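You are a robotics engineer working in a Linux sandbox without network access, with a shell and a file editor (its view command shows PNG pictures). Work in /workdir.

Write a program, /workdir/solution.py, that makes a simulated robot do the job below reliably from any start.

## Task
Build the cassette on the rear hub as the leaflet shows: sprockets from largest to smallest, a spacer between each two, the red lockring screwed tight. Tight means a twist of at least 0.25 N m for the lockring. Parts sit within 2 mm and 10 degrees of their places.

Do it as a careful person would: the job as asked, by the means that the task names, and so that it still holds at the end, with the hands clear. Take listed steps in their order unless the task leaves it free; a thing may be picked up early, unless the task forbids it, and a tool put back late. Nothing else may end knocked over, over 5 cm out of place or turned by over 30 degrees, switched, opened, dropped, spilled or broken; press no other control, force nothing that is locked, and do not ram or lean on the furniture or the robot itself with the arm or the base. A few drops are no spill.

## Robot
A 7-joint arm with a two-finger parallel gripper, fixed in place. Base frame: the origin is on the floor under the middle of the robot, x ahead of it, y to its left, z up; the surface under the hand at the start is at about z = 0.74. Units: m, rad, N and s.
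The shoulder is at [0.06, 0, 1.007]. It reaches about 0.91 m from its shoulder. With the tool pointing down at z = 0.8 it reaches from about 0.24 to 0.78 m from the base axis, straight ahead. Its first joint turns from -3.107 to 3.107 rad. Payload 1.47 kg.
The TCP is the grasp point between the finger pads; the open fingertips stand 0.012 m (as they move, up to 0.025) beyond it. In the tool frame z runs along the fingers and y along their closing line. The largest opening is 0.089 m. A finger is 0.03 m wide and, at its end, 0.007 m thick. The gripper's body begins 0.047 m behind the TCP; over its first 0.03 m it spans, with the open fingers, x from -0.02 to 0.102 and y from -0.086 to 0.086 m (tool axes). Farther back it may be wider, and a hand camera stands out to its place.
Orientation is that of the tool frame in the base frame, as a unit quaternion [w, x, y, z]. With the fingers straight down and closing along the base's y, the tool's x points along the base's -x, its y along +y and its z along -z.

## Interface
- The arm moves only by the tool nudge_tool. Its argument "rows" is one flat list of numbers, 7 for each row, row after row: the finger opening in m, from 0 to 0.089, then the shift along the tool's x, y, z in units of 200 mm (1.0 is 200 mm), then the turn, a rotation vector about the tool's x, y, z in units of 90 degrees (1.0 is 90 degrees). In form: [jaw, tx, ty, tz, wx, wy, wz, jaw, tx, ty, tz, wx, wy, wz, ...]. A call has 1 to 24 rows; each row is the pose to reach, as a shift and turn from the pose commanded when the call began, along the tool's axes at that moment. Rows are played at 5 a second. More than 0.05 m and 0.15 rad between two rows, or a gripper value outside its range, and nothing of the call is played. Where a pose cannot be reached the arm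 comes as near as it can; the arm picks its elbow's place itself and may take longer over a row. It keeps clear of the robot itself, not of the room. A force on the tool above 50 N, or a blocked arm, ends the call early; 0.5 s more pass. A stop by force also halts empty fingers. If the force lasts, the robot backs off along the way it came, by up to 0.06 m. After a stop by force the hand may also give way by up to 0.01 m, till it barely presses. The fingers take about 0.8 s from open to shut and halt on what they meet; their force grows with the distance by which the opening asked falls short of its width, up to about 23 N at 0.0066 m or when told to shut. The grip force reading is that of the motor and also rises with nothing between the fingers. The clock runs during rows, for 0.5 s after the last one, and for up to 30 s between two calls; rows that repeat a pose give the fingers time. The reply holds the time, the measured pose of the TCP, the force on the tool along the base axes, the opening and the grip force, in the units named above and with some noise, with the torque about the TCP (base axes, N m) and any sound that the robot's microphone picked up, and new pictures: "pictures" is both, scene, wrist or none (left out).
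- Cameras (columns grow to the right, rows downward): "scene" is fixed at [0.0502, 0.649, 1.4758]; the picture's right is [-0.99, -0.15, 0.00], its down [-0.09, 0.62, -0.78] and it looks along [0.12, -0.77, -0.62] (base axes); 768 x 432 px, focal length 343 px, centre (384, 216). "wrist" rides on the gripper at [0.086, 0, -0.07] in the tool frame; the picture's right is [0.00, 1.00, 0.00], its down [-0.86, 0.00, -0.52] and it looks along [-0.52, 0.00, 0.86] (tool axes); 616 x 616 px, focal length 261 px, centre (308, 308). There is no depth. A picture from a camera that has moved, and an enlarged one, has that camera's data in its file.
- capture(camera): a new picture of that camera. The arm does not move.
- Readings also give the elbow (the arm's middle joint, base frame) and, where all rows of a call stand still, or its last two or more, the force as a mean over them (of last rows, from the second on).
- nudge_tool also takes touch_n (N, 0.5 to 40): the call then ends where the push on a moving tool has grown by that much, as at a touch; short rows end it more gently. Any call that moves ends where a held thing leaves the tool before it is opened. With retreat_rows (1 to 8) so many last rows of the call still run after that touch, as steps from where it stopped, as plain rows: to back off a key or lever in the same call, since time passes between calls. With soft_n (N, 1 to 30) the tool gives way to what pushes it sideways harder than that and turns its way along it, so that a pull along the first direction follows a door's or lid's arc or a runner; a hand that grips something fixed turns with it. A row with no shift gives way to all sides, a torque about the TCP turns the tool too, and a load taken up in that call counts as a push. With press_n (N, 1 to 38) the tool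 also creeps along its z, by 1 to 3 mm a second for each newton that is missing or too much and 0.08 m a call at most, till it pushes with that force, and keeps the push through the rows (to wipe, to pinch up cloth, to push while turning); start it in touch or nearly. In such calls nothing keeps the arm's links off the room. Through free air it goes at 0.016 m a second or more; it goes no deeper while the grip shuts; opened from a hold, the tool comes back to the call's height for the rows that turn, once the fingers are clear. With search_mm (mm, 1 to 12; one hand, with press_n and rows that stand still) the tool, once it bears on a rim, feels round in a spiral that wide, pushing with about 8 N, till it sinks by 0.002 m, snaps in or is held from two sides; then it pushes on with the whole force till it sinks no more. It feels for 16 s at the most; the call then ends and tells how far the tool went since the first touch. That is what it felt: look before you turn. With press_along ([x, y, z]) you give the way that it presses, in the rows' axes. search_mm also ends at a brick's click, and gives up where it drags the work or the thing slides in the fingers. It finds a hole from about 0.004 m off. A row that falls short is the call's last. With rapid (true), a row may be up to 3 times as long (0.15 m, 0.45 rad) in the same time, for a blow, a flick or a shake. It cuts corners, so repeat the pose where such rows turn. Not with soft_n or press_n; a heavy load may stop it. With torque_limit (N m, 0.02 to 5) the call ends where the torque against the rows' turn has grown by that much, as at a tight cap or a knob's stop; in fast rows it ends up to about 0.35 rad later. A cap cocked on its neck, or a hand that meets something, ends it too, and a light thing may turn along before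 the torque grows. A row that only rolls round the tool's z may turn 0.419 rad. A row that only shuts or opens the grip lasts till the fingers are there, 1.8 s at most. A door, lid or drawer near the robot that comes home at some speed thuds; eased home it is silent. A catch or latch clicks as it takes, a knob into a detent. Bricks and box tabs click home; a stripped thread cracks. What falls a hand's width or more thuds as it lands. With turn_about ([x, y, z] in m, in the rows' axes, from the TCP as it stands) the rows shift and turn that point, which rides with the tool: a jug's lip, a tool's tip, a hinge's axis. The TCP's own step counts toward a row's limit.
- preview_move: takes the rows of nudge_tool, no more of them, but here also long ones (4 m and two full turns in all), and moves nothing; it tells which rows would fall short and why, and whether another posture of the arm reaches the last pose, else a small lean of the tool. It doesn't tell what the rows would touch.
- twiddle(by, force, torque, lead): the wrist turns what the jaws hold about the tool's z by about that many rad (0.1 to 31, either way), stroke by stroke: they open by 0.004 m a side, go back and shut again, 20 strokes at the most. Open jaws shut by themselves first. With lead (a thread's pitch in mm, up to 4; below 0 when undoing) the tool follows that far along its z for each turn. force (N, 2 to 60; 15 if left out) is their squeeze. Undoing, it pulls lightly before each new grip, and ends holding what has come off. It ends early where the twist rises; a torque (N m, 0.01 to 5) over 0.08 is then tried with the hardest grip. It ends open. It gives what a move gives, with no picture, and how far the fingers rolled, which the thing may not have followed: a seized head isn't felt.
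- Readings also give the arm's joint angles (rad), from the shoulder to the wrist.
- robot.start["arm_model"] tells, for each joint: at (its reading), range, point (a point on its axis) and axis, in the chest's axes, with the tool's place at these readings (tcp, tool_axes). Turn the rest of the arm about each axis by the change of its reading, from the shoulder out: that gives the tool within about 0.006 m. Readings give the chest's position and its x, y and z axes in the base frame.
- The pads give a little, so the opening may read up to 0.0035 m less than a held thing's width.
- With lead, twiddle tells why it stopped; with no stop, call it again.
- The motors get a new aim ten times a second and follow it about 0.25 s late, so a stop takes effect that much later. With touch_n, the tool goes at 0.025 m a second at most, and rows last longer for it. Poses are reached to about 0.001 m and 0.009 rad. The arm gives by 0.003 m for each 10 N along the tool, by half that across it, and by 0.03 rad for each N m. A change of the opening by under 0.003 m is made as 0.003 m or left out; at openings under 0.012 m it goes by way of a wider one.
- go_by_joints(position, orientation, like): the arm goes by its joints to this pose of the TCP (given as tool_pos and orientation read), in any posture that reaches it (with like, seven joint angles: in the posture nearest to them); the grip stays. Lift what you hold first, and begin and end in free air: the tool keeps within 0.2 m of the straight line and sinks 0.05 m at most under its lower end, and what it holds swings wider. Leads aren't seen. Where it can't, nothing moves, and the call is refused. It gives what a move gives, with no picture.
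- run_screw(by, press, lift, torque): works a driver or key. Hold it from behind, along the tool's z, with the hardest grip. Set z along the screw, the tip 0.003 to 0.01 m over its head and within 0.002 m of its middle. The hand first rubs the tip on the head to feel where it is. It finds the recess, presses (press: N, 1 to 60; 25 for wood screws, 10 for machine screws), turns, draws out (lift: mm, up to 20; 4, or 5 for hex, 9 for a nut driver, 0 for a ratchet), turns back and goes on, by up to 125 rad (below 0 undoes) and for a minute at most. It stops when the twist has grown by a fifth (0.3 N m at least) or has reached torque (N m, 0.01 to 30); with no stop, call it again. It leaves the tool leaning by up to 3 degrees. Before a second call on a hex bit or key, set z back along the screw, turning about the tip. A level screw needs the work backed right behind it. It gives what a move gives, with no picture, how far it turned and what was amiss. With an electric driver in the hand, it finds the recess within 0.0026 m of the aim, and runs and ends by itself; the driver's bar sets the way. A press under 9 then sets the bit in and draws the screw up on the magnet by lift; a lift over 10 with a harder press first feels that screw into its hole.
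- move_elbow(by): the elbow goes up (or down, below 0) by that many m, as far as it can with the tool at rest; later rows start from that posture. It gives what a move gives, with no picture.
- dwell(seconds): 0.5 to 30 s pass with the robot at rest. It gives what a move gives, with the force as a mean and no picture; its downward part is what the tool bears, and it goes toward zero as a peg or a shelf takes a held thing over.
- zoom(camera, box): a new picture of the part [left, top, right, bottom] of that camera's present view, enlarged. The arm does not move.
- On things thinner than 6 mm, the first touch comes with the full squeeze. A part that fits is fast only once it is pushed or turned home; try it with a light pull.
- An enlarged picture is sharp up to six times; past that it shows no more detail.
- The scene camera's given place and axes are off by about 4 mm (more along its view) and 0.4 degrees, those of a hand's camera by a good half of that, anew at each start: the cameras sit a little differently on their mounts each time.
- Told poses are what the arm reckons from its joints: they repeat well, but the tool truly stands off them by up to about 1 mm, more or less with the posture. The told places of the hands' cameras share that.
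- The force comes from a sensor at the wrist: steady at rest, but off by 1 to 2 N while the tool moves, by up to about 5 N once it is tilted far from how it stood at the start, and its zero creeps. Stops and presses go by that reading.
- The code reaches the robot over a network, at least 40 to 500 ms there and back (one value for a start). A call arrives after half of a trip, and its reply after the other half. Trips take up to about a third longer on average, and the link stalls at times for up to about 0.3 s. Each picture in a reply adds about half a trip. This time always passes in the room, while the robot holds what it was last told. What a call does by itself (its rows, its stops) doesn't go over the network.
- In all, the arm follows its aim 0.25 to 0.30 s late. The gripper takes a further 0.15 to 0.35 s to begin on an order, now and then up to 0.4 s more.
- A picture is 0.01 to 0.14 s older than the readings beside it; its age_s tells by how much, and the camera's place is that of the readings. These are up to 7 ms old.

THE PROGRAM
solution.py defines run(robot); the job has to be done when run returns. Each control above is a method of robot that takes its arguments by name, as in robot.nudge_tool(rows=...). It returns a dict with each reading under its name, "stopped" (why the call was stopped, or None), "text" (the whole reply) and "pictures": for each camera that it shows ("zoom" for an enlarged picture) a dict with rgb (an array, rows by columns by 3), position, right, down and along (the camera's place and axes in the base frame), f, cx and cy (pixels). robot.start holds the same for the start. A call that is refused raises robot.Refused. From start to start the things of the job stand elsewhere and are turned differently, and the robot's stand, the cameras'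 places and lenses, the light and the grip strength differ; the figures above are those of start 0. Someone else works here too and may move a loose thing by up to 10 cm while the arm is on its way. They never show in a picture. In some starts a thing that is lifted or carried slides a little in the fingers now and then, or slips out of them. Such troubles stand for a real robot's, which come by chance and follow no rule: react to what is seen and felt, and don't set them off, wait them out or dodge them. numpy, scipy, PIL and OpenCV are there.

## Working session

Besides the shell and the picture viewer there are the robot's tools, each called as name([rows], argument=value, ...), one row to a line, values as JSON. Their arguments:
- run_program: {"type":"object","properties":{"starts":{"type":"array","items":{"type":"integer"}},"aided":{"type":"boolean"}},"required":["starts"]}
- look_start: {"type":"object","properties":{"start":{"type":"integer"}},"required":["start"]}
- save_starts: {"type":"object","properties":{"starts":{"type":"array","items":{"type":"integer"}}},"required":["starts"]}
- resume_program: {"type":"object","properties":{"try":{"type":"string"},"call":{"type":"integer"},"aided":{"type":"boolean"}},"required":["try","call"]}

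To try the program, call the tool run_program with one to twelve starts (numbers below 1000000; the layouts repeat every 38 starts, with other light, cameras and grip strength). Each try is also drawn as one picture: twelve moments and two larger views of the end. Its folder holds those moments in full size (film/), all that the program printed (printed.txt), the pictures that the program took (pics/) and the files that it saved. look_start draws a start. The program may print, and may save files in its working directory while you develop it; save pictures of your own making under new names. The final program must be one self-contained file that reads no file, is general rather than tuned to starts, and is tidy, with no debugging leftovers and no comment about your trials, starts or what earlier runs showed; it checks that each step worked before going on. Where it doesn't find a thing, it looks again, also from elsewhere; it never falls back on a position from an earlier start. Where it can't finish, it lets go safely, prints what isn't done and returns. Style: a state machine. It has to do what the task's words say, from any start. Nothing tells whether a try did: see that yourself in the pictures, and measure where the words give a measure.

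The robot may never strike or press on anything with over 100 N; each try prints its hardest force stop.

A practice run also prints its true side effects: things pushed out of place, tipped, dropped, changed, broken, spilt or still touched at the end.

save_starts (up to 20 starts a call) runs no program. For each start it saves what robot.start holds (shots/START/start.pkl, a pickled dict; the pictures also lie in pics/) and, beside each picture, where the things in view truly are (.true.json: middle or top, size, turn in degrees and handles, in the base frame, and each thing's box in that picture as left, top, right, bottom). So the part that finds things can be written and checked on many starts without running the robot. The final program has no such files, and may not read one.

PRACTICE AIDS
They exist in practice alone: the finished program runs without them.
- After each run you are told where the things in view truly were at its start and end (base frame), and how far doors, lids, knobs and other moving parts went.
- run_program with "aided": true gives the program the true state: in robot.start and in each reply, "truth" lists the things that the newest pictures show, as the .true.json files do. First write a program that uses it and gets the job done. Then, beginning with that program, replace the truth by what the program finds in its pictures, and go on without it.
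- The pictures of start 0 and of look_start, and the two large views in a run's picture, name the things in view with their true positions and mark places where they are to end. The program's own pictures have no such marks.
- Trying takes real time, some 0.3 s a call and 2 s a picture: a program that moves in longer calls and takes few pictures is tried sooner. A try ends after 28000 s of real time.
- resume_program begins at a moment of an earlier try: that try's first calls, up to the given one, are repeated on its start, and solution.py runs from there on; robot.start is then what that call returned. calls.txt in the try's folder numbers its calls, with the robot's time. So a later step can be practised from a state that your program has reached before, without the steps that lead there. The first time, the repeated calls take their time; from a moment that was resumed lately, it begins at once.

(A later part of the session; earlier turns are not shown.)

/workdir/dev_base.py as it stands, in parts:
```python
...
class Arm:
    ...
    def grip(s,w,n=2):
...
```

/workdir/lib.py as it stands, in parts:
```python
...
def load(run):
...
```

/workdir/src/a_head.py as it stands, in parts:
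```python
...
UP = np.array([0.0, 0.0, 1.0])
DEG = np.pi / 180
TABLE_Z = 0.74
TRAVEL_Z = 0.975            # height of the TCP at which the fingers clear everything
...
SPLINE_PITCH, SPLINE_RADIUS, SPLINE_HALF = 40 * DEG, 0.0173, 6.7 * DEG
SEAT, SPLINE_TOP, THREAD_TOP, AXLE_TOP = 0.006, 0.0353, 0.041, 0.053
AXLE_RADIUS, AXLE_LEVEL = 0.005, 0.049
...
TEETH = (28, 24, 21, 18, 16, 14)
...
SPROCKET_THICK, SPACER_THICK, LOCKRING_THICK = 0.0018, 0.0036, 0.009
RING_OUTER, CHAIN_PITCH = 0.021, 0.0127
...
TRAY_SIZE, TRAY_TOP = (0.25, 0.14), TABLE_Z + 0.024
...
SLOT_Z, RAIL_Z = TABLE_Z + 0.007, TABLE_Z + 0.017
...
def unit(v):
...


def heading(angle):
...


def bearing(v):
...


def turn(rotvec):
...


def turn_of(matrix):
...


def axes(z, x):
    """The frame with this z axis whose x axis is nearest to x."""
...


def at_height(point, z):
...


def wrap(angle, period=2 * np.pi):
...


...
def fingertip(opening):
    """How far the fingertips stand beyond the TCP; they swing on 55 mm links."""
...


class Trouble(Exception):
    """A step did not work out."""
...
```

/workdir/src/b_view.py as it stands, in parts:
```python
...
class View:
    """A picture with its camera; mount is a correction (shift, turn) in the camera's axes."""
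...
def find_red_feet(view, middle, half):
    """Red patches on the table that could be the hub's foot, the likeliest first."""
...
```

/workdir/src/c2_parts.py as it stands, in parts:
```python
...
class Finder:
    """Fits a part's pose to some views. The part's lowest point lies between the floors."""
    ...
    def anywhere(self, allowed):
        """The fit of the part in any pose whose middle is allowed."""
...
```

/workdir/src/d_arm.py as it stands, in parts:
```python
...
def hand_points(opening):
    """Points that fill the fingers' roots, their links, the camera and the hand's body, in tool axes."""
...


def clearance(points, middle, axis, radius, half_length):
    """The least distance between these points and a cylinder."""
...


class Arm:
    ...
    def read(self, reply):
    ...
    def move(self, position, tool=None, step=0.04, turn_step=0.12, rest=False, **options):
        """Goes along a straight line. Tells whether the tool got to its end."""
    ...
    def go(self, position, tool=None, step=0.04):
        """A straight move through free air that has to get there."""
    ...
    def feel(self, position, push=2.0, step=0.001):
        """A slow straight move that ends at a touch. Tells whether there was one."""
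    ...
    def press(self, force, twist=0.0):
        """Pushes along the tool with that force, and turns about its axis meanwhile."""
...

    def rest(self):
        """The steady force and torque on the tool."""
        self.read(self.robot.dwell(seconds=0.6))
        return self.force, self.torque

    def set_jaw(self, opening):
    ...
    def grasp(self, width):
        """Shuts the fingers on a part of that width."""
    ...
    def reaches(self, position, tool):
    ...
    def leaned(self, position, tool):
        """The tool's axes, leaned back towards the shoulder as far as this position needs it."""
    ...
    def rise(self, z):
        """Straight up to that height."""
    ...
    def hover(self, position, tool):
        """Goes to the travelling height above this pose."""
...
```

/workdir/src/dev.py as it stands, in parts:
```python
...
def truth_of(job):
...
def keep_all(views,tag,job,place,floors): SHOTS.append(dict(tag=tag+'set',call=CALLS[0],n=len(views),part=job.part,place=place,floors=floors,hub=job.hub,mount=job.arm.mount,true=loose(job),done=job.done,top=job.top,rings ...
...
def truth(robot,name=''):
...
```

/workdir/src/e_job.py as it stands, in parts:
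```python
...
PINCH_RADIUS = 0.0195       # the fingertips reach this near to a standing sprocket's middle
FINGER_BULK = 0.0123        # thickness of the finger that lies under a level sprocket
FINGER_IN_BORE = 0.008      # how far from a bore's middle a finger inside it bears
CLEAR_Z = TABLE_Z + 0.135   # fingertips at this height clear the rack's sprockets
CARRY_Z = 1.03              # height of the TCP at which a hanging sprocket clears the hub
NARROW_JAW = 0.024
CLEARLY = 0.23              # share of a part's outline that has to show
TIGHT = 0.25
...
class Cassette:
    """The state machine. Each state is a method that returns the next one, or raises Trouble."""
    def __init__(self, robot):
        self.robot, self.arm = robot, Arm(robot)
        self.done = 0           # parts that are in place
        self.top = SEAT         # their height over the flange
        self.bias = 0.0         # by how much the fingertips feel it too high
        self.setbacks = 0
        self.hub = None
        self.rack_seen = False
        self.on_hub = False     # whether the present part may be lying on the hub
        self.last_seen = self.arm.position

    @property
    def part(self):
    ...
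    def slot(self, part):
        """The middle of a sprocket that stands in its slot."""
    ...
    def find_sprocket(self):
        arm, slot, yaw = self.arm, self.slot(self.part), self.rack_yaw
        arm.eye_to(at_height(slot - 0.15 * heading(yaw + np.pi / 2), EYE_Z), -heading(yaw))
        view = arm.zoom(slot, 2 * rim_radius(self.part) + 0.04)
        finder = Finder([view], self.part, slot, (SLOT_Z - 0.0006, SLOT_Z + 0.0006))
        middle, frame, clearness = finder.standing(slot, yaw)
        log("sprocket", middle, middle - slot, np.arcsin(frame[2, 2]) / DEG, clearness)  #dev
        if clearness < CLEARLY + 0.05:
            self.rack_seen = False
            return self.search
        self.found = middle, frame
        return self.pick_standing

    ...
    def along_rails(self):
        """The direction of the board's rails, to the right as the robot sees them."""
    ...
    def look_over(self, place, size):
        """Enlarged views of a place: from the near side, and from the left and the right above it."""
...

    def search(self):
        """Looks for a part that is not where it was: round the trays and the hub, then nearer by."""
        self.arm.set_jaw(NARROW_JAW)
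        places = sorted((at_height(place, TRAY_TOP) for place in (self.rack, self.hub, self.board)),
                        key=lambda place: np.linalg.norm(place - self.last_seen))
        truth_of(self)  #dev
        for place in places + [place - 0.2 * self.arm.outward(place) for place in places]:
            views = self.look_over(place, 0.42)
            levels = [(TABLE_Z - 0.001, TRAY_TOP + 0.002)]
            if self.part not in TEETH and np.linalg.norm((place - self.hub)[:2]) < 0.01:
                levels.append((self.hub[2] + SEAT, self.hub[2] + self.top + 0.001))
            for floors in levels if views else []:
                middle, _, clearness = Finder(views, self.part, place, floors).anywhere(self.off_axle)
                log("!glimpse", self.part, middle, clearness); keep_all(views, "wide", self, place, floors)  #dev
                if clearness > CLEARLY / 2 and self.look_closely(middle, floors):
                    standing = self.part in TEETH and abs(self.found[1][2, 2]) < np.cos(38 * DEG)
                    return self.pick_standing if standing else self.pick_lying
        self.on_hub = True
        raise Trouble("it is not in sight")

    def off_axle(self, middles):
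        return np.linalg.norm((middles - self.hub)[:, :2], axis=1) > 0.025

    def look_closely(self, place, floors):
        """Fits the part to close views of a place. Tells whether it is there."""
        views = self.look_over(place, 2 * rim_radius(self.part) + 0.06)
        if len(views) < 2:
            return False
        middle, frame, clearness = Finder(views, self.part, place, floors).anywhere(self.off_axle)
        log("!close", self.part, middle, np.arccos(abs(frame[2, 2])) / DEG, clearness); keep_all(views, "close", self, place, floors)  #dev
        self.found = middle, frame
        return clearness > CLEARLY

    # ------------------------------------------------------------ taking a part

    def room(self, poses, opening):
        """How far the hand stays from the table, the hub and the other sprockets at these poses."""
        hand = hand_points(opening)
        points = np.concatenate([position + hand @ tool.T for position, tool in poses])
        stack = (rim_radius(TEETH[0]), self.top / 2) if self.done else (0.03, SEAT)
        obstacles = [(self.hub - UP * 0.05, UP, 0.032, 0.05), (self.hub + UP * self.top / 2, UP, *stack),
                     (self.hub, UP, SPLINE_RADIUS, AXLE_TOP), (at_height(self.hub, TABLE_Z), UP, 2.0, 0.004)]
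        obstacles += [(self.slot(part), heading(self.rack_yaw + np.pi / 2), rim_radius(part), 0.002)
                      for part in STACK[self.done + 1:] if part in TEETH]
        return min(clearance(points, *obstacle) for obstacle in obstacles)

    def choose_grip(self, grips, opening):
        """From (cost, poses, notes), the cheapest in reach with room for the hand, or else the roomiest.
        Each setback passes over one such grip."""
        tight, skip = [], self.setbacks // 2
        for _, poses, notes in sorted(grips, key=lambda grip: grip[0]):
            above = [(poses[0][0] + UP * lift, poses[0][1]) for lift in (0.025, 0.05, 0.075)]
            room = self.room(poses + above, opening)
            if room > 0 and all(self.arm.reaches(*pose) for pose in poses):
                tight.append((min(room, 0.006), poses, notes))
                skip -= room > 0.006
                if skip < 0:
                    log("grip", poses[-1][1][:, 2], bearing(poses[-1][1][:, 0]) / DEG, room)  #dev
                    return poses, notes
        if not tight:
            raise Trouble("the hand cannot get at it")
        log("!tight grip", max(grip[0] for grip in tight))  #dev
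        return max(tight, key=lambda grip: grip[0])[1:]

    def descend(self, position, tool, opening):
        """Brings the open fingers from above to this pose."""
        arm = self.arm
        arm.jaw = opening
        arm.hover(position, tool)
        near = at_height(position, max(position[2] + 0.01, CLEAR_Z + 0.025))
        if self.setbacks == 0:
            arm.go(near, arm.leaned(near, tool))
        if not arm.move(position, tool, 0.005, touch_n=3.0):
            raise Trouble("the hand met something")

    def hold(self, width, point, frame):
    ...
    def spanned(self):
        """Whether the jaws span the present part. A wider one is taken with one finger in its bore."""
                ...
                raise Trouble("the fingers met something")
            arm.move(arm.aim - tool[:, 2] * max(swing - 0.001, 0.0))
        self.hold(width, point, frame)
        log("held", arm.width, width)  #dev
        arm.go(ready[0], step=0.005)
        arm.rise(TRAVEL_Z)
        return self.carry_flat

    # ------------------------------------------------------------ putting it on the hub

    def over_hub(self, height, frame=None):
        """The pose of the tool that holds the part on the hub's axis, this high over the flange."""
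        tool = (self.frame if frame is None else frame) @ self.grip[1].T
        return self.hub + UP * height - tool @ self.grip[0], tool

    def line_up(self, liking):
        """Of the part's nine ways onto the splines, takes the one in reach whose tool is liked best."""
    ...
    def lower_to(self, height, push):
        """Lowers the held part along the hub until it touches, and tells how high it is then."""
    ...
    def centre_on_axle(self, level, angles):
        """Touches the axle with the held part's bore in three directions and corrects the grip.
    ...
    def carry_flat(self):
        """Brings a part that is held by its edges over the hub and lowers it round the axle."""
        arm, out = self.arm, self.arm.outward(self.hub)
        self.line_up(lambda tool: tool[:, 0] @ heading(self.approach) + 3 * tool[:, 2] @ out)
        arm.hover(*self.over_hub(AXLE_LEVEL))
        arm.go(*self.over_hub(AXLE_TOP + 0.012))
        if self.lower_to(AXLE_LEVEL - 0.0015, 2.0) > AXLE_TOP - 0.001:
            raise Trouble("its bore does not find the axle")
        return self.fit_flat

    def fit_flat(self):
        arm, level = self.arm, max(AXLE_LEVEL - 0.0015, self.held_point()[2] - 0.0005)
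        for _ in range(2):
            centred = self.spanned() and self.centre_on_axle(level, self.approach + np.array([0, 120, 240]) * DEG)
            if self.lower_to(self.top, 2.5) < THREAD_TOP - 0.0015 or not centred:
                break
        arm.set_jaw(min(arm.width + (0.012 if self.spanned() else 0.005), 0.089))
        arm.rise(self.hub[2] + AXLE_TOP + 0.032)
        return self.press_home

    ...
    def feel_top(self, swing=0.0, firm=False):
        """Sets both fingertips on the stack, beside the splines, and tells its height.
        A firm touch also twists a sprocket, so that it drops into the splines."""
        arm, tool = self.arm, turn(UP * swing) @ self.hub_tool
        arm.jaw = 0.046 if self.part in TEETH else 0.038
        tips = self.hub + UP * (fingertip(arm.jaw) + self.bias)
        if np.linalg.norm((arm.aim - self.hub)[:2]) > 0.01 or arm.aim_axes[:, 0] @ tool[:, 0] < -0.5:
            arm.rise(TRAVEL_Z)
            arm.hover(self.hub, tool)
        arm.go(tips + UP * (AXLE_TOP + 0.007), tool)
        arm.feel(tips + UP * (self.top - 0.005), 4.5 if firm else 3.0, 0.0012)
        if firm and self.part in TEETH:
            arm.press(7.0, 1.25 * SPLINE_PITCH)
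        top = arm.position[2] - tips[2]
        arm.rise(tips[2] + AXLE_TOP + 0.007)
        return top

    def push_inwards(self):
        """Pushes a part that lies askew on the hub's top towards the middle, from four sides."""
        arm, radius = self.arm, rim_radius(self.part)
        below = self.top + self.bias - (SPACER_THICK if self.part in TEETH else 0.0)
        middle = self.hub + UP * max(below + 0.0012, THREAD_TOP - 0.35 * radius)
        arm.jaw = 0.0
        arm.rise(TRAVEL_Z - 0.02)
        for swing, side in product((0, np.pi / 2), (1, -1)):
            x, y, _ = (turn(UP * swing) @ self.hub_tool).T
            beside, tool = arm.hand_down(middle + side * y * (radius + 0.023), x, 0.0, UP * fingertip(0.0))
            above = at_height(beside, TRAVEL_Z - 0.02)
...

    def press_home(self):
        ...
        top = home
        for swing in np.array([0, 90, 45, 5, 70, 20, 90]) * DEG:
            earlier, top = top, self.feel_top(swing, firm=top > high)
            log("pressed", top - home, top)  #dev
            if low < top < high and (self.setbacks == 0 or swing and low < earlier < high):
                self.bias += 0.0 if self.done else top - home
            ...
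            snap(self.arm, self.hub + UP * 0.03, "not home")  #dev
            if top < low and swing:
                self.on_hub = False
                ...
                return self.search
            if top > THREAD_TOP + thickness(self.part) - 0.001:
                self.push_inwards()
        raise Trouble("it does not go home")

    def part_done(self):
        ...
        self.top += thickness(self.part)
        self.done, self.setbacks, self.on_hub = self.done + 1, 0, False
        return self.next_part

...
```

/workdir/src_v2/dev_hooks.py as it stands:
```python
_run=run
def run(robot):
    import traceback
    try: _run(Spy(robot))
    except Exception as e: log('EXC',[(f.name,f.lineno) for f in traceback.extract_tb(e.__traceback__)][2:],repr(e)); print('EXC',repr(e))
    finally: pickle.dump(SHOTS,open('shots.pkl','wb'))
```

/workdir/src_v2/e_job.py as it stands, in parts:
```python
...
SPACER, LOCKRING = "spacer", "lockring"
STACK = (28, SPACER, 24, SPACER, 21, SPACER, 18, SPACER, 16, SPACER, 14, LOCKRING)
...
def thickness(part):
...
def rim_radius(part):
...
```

View /workdir/v/m1.png

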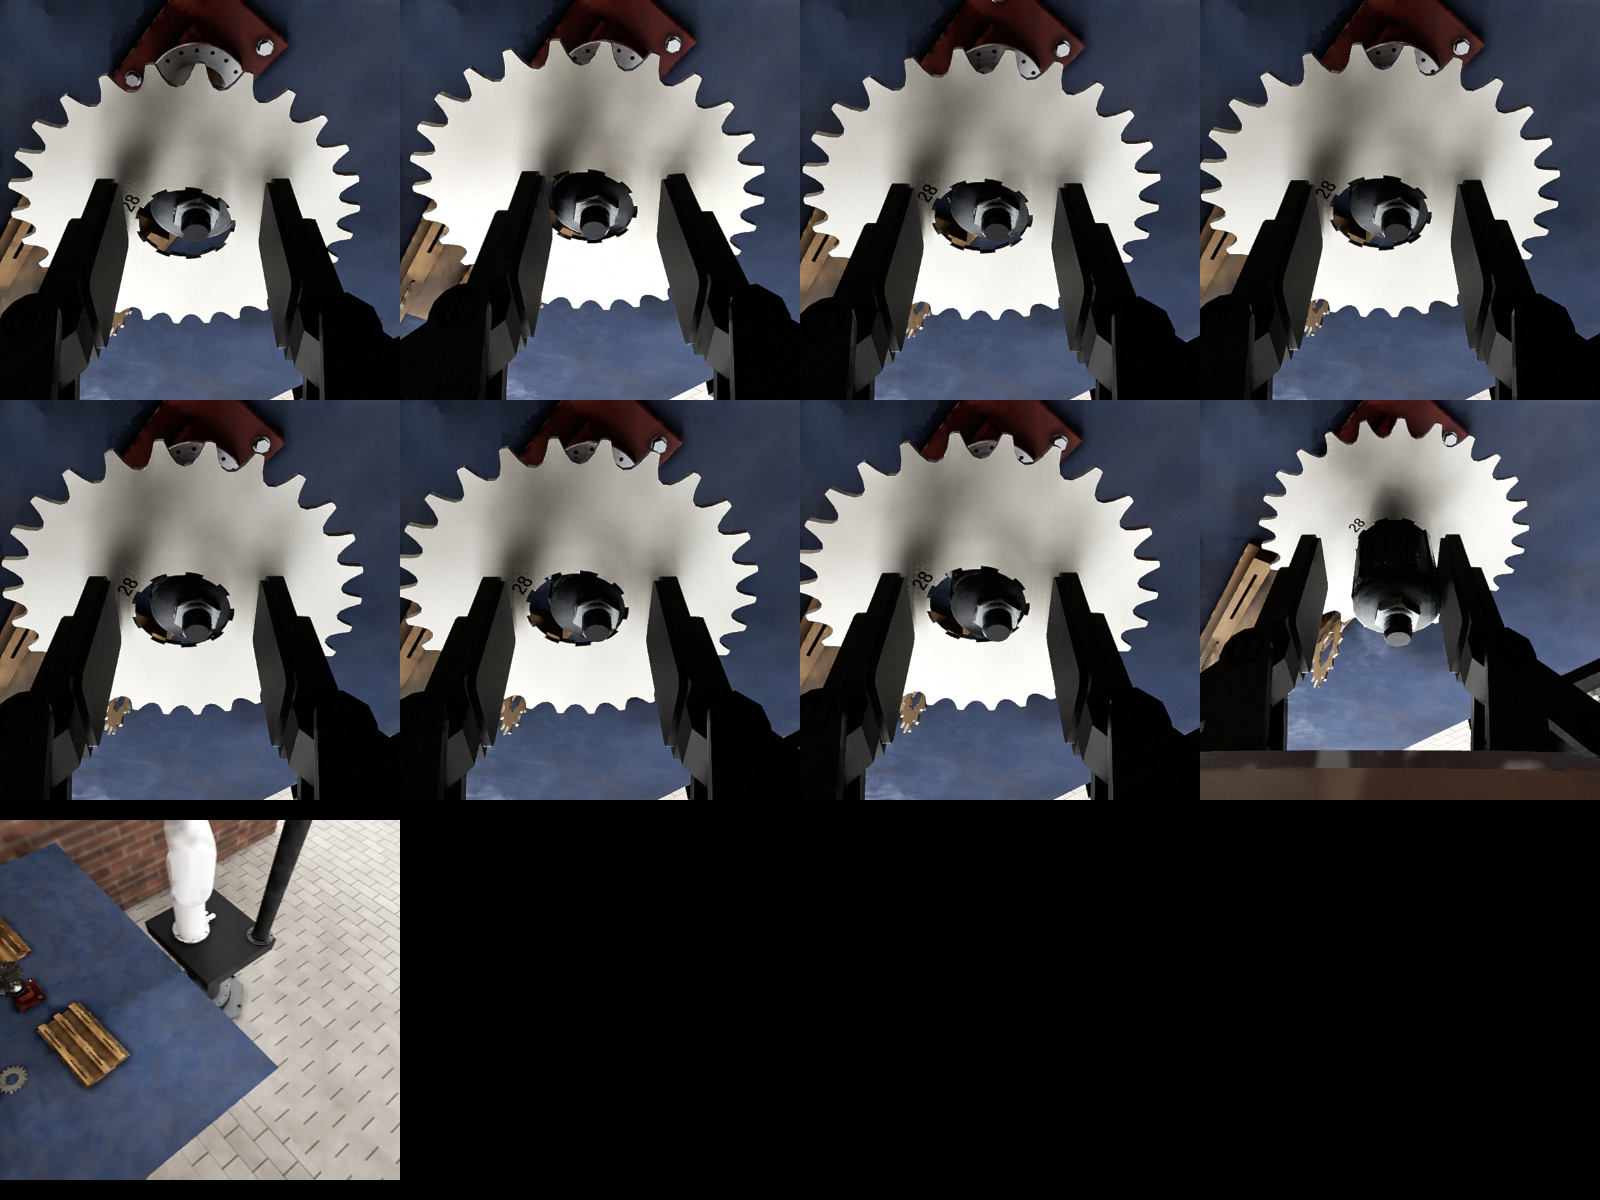

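```bash
cd /workdir && python3 - <<'E'
p='src/e_job.py'; s=open(p).read()
def between(a,b,new):
    global s
    i=s.index(a); j=s.index(b,i); s=s[:i]+new+s[j:]
s=s.replace("FINGER_IN_BORE = 0.008      # how far from a bore's middle a finger inside it bears\n","PAD_HALF, PAD_CORNER = 0.015, 0.0125    # from a pad's middle to its side, and to where its corner bears\n")
s=s.replace("        self.last_seen = self.arm.position\n","        self.last_seen = self.arm.position\n        self.tried = []         # axes of the tool in grips that did not take the present part\n")
s=s.replace("if clearness < CLEARLY + 0.05:","if clearness < CLEARLY:")
between("    def search(self):","    # ------------------------------------------------------------ taking a part",'''    def search(self):
        """Looks for a part that is not where it was: round the trays and the hub, then nearer by."""
        self.arm.set_jaw(NARROW_JAW)
        places = sorted((at_height(place, TRAY_TOP) for place in (self.rack, self.hub, self.board)),
                        key=lambda place: np.linalg.norm(place - self.last_seen))
        truth_of(self)  #dev
        for place in places + [place - 0.2 * self.arm.outward(place) for place in places]:
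            views = self.look_over(place, 0.42)
            zones = [((TABLE_Z - 0.001, TRAY_TOP + 0.002), 1.0)]
            if self.part not in TEETH and np.linalg.norm((place - self.hub)[:2]) < 0.01:
                zones.insert(0, ((self.hub[2] + SEAT, self.hub[2] + self.top + 0.001), rim_radius(TEETH[0])))
            for zone in zones if views else []:
                middle, _, clearness = self.fit(views, place, zone)
                log("!glimpse", self.part, middle, clearness); keep_all(views, "wide", self, place, zone)  #dev
                if clearness > CLEARLY / 2 and self.look_closely(middle, zone):
                    steep = np.arccos(abs(self.found[1][2, 2])) > (35 if self.setbacks % 2 else 55) * DEG
                    return self.pick_standing if steep and self.part in TEETH else self.pick_lying
        self.on_hub = True
        raise Trouble("it is not in sight")

    def fit(self, views, place, zone):
        """The part's best pose in a zone: between two floors, and so near to the hub's axis."""
        def allowed(middles):
            apart = np.linalg.norm((middles - self.hub)[:, :2], axis=1)
            return (apart > 0.025) & (apart < zone[1])

        return Finder(views, self.part, place, zone[0]).anywhere(allowed)

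    def look_closely(self, place, zone):
        """Fits the part to close views of a place. Tells whether it is there."""
        views = self.look_over(place, 2 * rim_radius(self.part) + 0.06)
        if len(views) < 2:
            return False
        middle, frame, clearness = self.fit(views, place, zone)
        log("!close", self.part, middle, np.arccos(abs(frame[2, 2])) / DEG, clearness); keep_all(views, "close", self, place, zone)  #dev
        frame = frame * [1, np.sign(frame[2, 2]), np.sign(frame[2, 2])]
        if middle[2] < TABLE_Z + thickness(self.part) / 2 + 0.0017:
            middle, frame = at_height(middle, TABLE_Z + thickness(self.part) / 2), axes(UP, frame[:, 0])
        self.found = middle, frame
        return clearness > (CLEARLY if self.part in TEETH else 1.45 * CLEARLY)

''')
between("    def room(self","    # ------------------------------------------------------------ putting it on the hub",'''    def room(self, poses, opening):
        """How far the hand stays from the table, the hub and the other sprockets on its way through poses."""
        hand, poses = hand_points(opening), [(poses[0][0] + UP * 0.075, poses[0][1])] + poses
        points = np.concatenate([position + hand @ tool.T for (start, _), (end, tool) in zip(poses, poses[1:])
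                                 for position in np.linspace(end, start, 2 + int(np.linalg.norm(end - start) / 0.03))])
        stack = (rim_radius(TEETH[0]), self.top / 2) if self.done else (0.03, SEAT)
        obstacles = [(self.hub - UP * 0.05, UP, 0.032, 0.05), (self.hub + UP * self.top / 2, UP, *stack),
                     (self.hub, UP, SPLINE_RADIUS, AXLE_TOP), (at_height(self.hub, TABLE_Z), UP, 2.0, 0.004)]
        obstacles += [(self.slot(part), heading(self.rack_yaw + np.pi / 2), rim_radius(part), 0.002)
                      for part in STACK[self.done + 1:] if part in TEETH]
        return min(clearance(points, *obstacle) for obstacle in obstacles)

    def choose_grip(self, grips, opening):
        """From (cost, poses, notes), the cheapest in reach with room for the hand, or else the roomiest.
        Grips like those that have failed cost more."""
        def cost(grip):
            apart = [np.linalg.norm(turn_of(grip[1][0][1].T @ tool)) for tool in self.tried]
            return grip[0] + sum(max(0.0, 1.0 - angle) for angle in apart)

        best = 0.0, None, None
        for _, poses, notes in sorted(grips, key=cost):
            room = self.room(poses, opening)
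            if room > best[0] and all(self.arm.reaches(*pose) for pose in poses):
                best = room, poses, notes
                if room > 0.006:
                    break
        if best[1] is None:
            raise Trouble("the hand cannot get at it")
        log("grip", best[1][0][1][:, 2], bearing(best[1][0][1][:, 0]) / DEG, best[0])  #dev
        self.tried.append(best[1][0][1])
        return best[1:]

    def descend(self, position, tool, opening):
        """Brings the open fingers from above to this pose."""
        arm = self.arm
        arm.jaw = opening
        arm.hover(position, tool)
        near = at_height(position, max(position[2], CLEAR_Z + 0.025))
        if self.setbacks == 0:
            arm.go(near, arm.leaned(near, tool))
        self.creep(position, tool)

    def creep(self, position, tool):
        if not self.arm.move(position, tool, 0.005, touch_n=3.0):
            raise Trouble("the hand met something")

    def hold(self, width, point, frame):
        """Shuts the fingers, and notes where this point and frame of the part are in the hand."""
        arm = self.arm
        arm.grasp(width)
        self.taken = arm.aim, arm.aim_axes
        self.grip = arm.aim_axes.T @ (point - arm.aim), arm.aim_axes.T @ frame

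    def face_grips(self):
        """Ways to pinch a standing sprocket. Where it leans, the finger behind it sets it upright first;
        the hand then starts with only a share of that lean taken off."""
        (middle, frame), radius = self.found, rim_radius(self.part)
        facing = -np.sign(frame[:, 2] @ self.arm.outward(middle))
        for side, slant, share in product((1, -1), np.arange(-30, 31, 3) * DEG, (0.3, 0.65, 1.0)):
            turned = frame * [1, side * facing, side * facing]
            face = turned[:, 2]
            up = unit(UP - face * face[2])
            right, foot = np.cross(up, face), middle - up * radius
            lean = np.arcsin(face[2]) * (abs(face[2]) > np.sin(8 * DEG))
            tool = turn(face * slant) @ axes(-up, -right)
            poses = []
            for left in (1.0, 0.67, 0.33, 0.0) if lean else (0.0,):
                hand = turn(right * lean * (1 - left + share * left)) @ tool
                slope = np.tan(lean * share * left)
                bite = min(radius - PINCH_RADIUS, (NARROW_JAW - 0.006) / (abs(slope) + 1e-6))
                rim = foot + turn(right * lean * (1 - left)) @ (up - tool[:, 2]) * radius
                aside = np.sign(tool[:, 1] @ face) * bite * slope / 2
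                poses.append((rim + hand @ [0, aside, bite - fingertip(SPROCKET_THICK)], hand))
                if len(poses) == 1:
                    poses.insert(0, (poses[0][0] - hand[:, 2] * (bite + 0.009), hand))
            upright = foot + turn(right * lean) @ up * radius, turn(right * lean) @ turned
            yield abs(slant) + 0.3 * (1 - side) + 0.4 * share * abs(lean), poses, upright

    def pick_standing(self):
        arm = self.arm
        poses, (middle, frame) = self.choose_grip(self.face_grips(), NARROW_JAW)
        self.descend(*poses[0], NARROW_JAW)
        for position, tool in poses[1:]:
            if not arm.move(position, tool, 0.003, touch_n=3.0):
                log("!met", np.linalg.norm(arm.aim - poses[-1][0]), np.linalg.norm(arm.aim - position))  #dev
                if position is not poses[1][0]:
                    break
        bite = rim_radius(self.part) - PINCH_RADIUS - np.linalg.norm(arm.aim - poses[-1][0])
        if bite < 0.006:
            raise Trouble("the fingers met something")
        self.hold(SPROCKET_THICK, middle, frame)
        self.tried = []
        arm.go(arm.aim + unit(UP - frame[:, 2] * frame[2, 2]) * 0.025, step=0.005)
        arm.rise(CARRY_Z)
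        return self.carry_edgewise

    def rim_grips(self, width):
        """Ways to take a lying part by its edges: a ring across, with the fingertips beside the rails
        if it lies on them; a sprocket between its bore and a tooth, with the corners of the pads."""
        (middle, frame), part = self.found, self.part
        down, on_rails = -frame[:, 2], middle[2] > RAIL_Z and frame[2, 2] > np.cos(7 * DEG)
        underside = middle + down * thickness(part) / 2
        if part in TEETH:
            ways = [(0.0, frame @ heading(2 * np.pi * tooth / part)) for tooth in range(part)]
            leans, depth, outward = (-30, -22, -15, 15, 22, 30), 0.002, rim_radius(part) - width / 2
        else:
            ways = [(0.01 * abs(swing) + 0.22 * on_rails * (abs(np.sin(swing)) > 0.2),
                     axes(down, turn(UP * swing) @ self.along_rails())[:, 1])
                    for swing in np.r_[-8, 8, -180:180:15] * DEG]
            leans, depth, outward = range(-36, 37, 6), 0.0016 if part == LOCKRING else 0.004, 0.0
        for (cost, way), lean, side in product(ways, np.array(leans) * DEG, (1, -1) if outward else (1,)):
            tool = np.column_stack([np.cross(way, down) * side, way * side, down]) @ turn([0, lean, 0])
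            shift = np.clip(np.sin(lean) * (0.025 if on_rails and not outward else 0.06), -PAD_CORNER, PAD_CORNER)
            tips = underside + way * outward + down * (depth - (PAD_HALF - abs(shift)) * abs(np.sin(lean)))
            pinch = tips + tool @ [shift, 0, -fingertip(width)]
            cost += np.arccos(-tool[2, 2].clip(-1)) + 0.5 * abs(lean) - 0.1 * tool[:, 2] @ self.arm.outward(middle)
            cost += -way[2] if outward else 2 * abs(way[2])
            yield cost, [(pinch - down * 0.012 - tool[:, 2] * 0.11, tool), (pinch - down * 0.012, tool),
                         (pinch, tool)], depth

    def pick_lying(self):
        arm, part = self.arm, self.part
        width = rim_radius(part) - 0.0165 if part in TEETH else 2 * RING_OUTER
        opening = width + 0.01
        (away, ready, (pinch, tool)), depth = self.choose_grip(self.rim_grips(width), opening)
        self.descend(*away, opening)
        self.creep(*ready)
        if arm.feel(pinch, 2.5, 0.001):
            swing = fingertip(width) - fingertip(opening)
            log("!floor", np.linalg.norm(pinch - arm.aim) + swing - depth)  #dev
            if np.linalg.norm(pinch - arm.aim) + swing - depth > max(0.0028, thickness(part) - 0.0015):
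                raise Trouble("the fingers met something")
            arm.move(arm.aim + tool[:, 2] * (0.001 - swing))
        self.hold(width, *self.found)
        log("held", arm.width, width)  #dev
        arm.go(ready[0], step=0.004)
        arm.go(away[0], step=0.02)
        self.tried = []
        arm.rise(TRAVEL_Z)
        return self.carry_flat

''')
s=s.replace('''        if self.lower_to(AXLE_LEVEL - 0.0015, 2.0) > AXLE_TOP - 0.001:
''','''        if self.lower_to(AXLE_LEVEL - 0.0015, 2.0) > AXLE_TOP - 0.001 and self.part not in TEETH:
''')
s=s.replace('''        for _ in range(2):
            centred = self.spanned() and self.centre_on_axle(level, self.approach + np.array([0, 120, 240]) * DEG)
''','''        ring, angles = self.part not in TEETH, self.approach + np.array([0, 120, 240]) * DEG
        for _ in range(2):
            centred = ring and self.centre_on_axle(level, angles)
''')
s=s.replace("arm.set_jaw(min(arm.width + (0.012 if self.spanned() else 0.005), 0.089))","arm.set_jaw(arm.width + (0.012 if ring else 0.005))")
s=s.replace('''        if firm and self.part in TEETH:
            arm.press(7.0, 1.25 * SPLINE_PITCH)
''','''        if firm and self.part in TEETH:
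            self.rub_in(tips)
            arm.press(7.0, 1.25 * SPLINE_PITCH)
''')
s=s.replace('''    def push_inwards(self):''','''    def rub_in(self, tips):
        """Slides a sprocket that lies off-centre on the hub's top in a growing spiral, until it sinks."""
        arm = self.arm
        for turns in np.arange(1, 169).reshape(-1, 12) / 24:
            if arm.position[2] - tips[2] < THREAD_TOP - 0.001:
                break
            arm.rub([tips + 0.0013 * share * heading(2 * np.pi * share) for share in turns], 6.0)
            log("rubbed", turns[-1], arm.position - tips)  #dev
        if np.linalg.norm((arm.aim - tips)[:2]) > 0.001:
            arm.rub([tips], 3.0)

    def push_inwards(self):''')
s=s.replace('''        for swing in np.array([0, 90, 45, 5, 70, 20, 90]) * DEG:''','''        for count, swing in enumerate(np.array([0, 90, 45, 0, 70, 20, 90]) * DEG):''')
s=s.replace("(self.setbacks == 0 or swing and low < earlier < high)","(self.setbacks == 0 or count and low < earlier < high)")
s=s.replace("if top < low and swing:","if top < low and count:")
s=s.replace("if top > THREAD_TOP + thickness(self.part) - 0.001:\n","if top > THREAD_TOP + thickness(self.part) - 0.001 and (count % 2 or self.part not in TEETH):\n")
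s=s.replace('''        raise Trouble("it does not go home")''','''        self.setbacks += 3
        raise Trouble("it does not go home")''')
s=s.replace("self.done, self.setbacks, self.on_hub = self.done + 1, 0, False","self.done, self.setbacks, self.on_hub, self.tried = self.done + 1, 0, False, []")
open(p,'w').write(s)
p='src/d_arm.py'; s=open(p).read()
s=s.replace('''    def rest(self):''','''    def rub(self, points, force):
        """Passes under or over these points, pushing down with that force."""
        shifts = [self.aim_axes.T @ at_height(point - self.aim, 0) / 0.2 for point in points]
        rows = [float(v) for shift in shifts for v in (self.jaw, *shift, 0, 0, 0)]
        self.read(self.robot.nudge_tool(rows=rows, press_n=force))
        self.aim = at_height(points[-1], self.position[2])

    def rest(self):''')
open(p,'w').write(s)
E
cat > t7.py <<'E'
exec(open('lib.py').read()); import t_col
LOGS=[]
def log(*a): LOGS.append(a)
NAMES={'twenty-e':28,'twenty-f':24,'twenty-o':21,'eighteen':18,'sixteen ':16,'fourteen':14}
for i in range(38):
    class R: start=pickle.load(open(f'shots/{i}/start.pkl','rb'))
    J=Cassette(R); T=t_col.truth(i); sc=View(R.start['pictures']['scene'])
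    S={NAMES[t['name'][:8]]:t for t in T if 'tooth' in t['name']}; G=[t for t in T if t['name'] in('sprocket spacer','lockring')]
    J.rack_yaw=np.mean([t['yaw'] for t in S.values()])*DEG; J.rack=np.zeros(3); p=next(iter(S)); J.rack=np.array(S[p]['centre'])-J.slot(p)
    J.board=np.mean([t['centre'] for t in G],0); J.rails=G[0]['yaw']*DEG
    feet=find_red_feet(sc,np.array([.45,0,0]),.9); mid=(J.rack+J.board)/2; f=min(feet,key=lambda f:np.linalg.norm((f-mid)[:2]))
    if i==14: f=[.61,.4]
    J.hub=np.array([round((f[0]-.01)/.05)*.05+.01,round(f[1]/.05)*.05,.852]); out=J.arm.outward(J.hub); J.spline=.17; J.approach=bearing(out)+50*DEG
    sp=sorted([np.array(t['centre']) for t in G if 'spacer' in t['name']],key=lambda c:np.linalg.norm(c-J.hub)); o=[]; t0=time.time()
    for J.done,p in enumerate(STACK):
        J.top=SEAT+sum(map(thickness,STACK[:J.done])); LOGS.clear(); J.tried=[]
        try:
            if p in TEETH:
                J.found=J.slot(p),Rotation.from_euler('ZXZ',[J.rack_yaw,93*DEG,10*DEG]).as_matrix(); poses,(pt,fr)=J.choose_grip(J.face_grips(),NARROW_JAW); ref=-heading(J.rack_yaw)
            else:
                c=[np.array(t['centre']) for t in G if t['name']=='lockring'] if p==LOCKRING else sp[J.done//2:]
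                if not c: continue
                J.found=pt,fr=c[0],np.eye(3); poses,_=J.choose_grip(J.rim_grips(.042),.052); ref=J.along_rails()
            P,tool=poses[-1]; J.grip=tool.T@(pt-P),tool.T@fr
            J.line_up((lambda t:t[:,2]@heading(J.approach)) if p in TEETH else (lambda t:t[:,0]@heading(J.approach)+3*t[:,2]@out))
            lean=np.arccos(-tool[2,2].clip(-1))/DEG; sw=wrap(bearing(tool[:,0])-bearing(ref))/DEG; ok=J.arm.reaches(*J.over_hub(.049))
            if lean>4 or abs(sw)>3 or LOGS[0][3]<.006 or not ok: o.append('%s:l%.0f,s%.0f%s%s'%(str(p)[:2],lean,sw,'' if LOGS[0][3]>.006 else ' TIGHT%.3f'%LOGS[0][3],'' if ok else ' NOHUB'))
        except Trouble as e: o.append(f'{p} FAIL')
    if o: print(i,' '.join(o),'%.0fs'%(time.time()-t0))
E
python3 t7.py
```

```text
3 lo:l6,s0 1s
4 sp:l0,s-75 lo:l6,s0 1s
7 24:l9,s0 1s
8 lo:l6,s0 1s
12 sp:l12,s-8 sp:l0,s-8 1s
13 sp:l6,s0 lo:l12,s0 1s
14 24:l7,s0 21:l4,s0 1s
15 sp:l6,s0 lo:l12,s0 1s
16 28:l12,s-1 lo:l6,s8 1s
18 lo:l6,s8 1s
22 sp:l6,s0 lo:l6,s0 1s
25 24:l18,s1 21:l7,s0 1s
26 lo:l12,s8 1s
29 sp:l6,s0 lo:l12,s0 1s
30 sp:l0,s-75 1s
33 lo:l6,s0 1s
```

```bash
cd /workdir && ls && wc -l src/*.py && cat build.py
```

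```text
build.py
dev2.py
dev_base.py
exp.py
geo.py
good_035.py
hubfit0.py
hubfit1.py
kin.py
kin_body.py
lib.py
loose.py
mont.py
pics
rep.py
runs
shots
solution.py
src
src_v1
src_v2
start0
t10.py
t2.py
t3.py
t4.py
t5.py
t6.py
t7.py
t8.py
t9.py
t_col.py
v
  118 src/a_head.py
  110 src/b_view.py
   73 src/c1_hub.py
  196 src/c2_parts.py
  239 src/d_arm.py
   40 src/dev.py
    6 src/dev_hooks.py
   34 src/dev_inject.py
  623 src/e_job.py
   10 src/z_run.py
 1449 total
import sys,glob
# build.py exp  -> src pieces + dev + exp.py ; build.py final -> only src pieces
mode=sys.argv[1] if len(sys.argv)>1 else 'exp'
parts=sorted(p for p in glob.glob('src/*.py') if 'dev' not in p)
if mode=='exp': parts=[p for p in parts if not p.startswith('src/z')]+['src/dev.py',sys.argv[2] if len(sys.argv)>2 else 'exp.py','src/dev_hooks.py']
elif mode=='inj': parts=parts+['src/dev.py','src/dev_inject.py','src/dev_hooks.py']
elif mode=='dev': parts=parts+['src/dev.py','src/dev_hooks.py']
txt=''.join(open(p).read() for p in parts)
if mode=='final': txt=''.join(l for l in txt.splitlines(True) if not l.rstrip().endswith('#dev'))
open('solution.py','w').write(txt.rstrip()+'\n')
compile(txt,'solution.py','exec'); print(mode,len(txt.splitlines()),'lines')
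```

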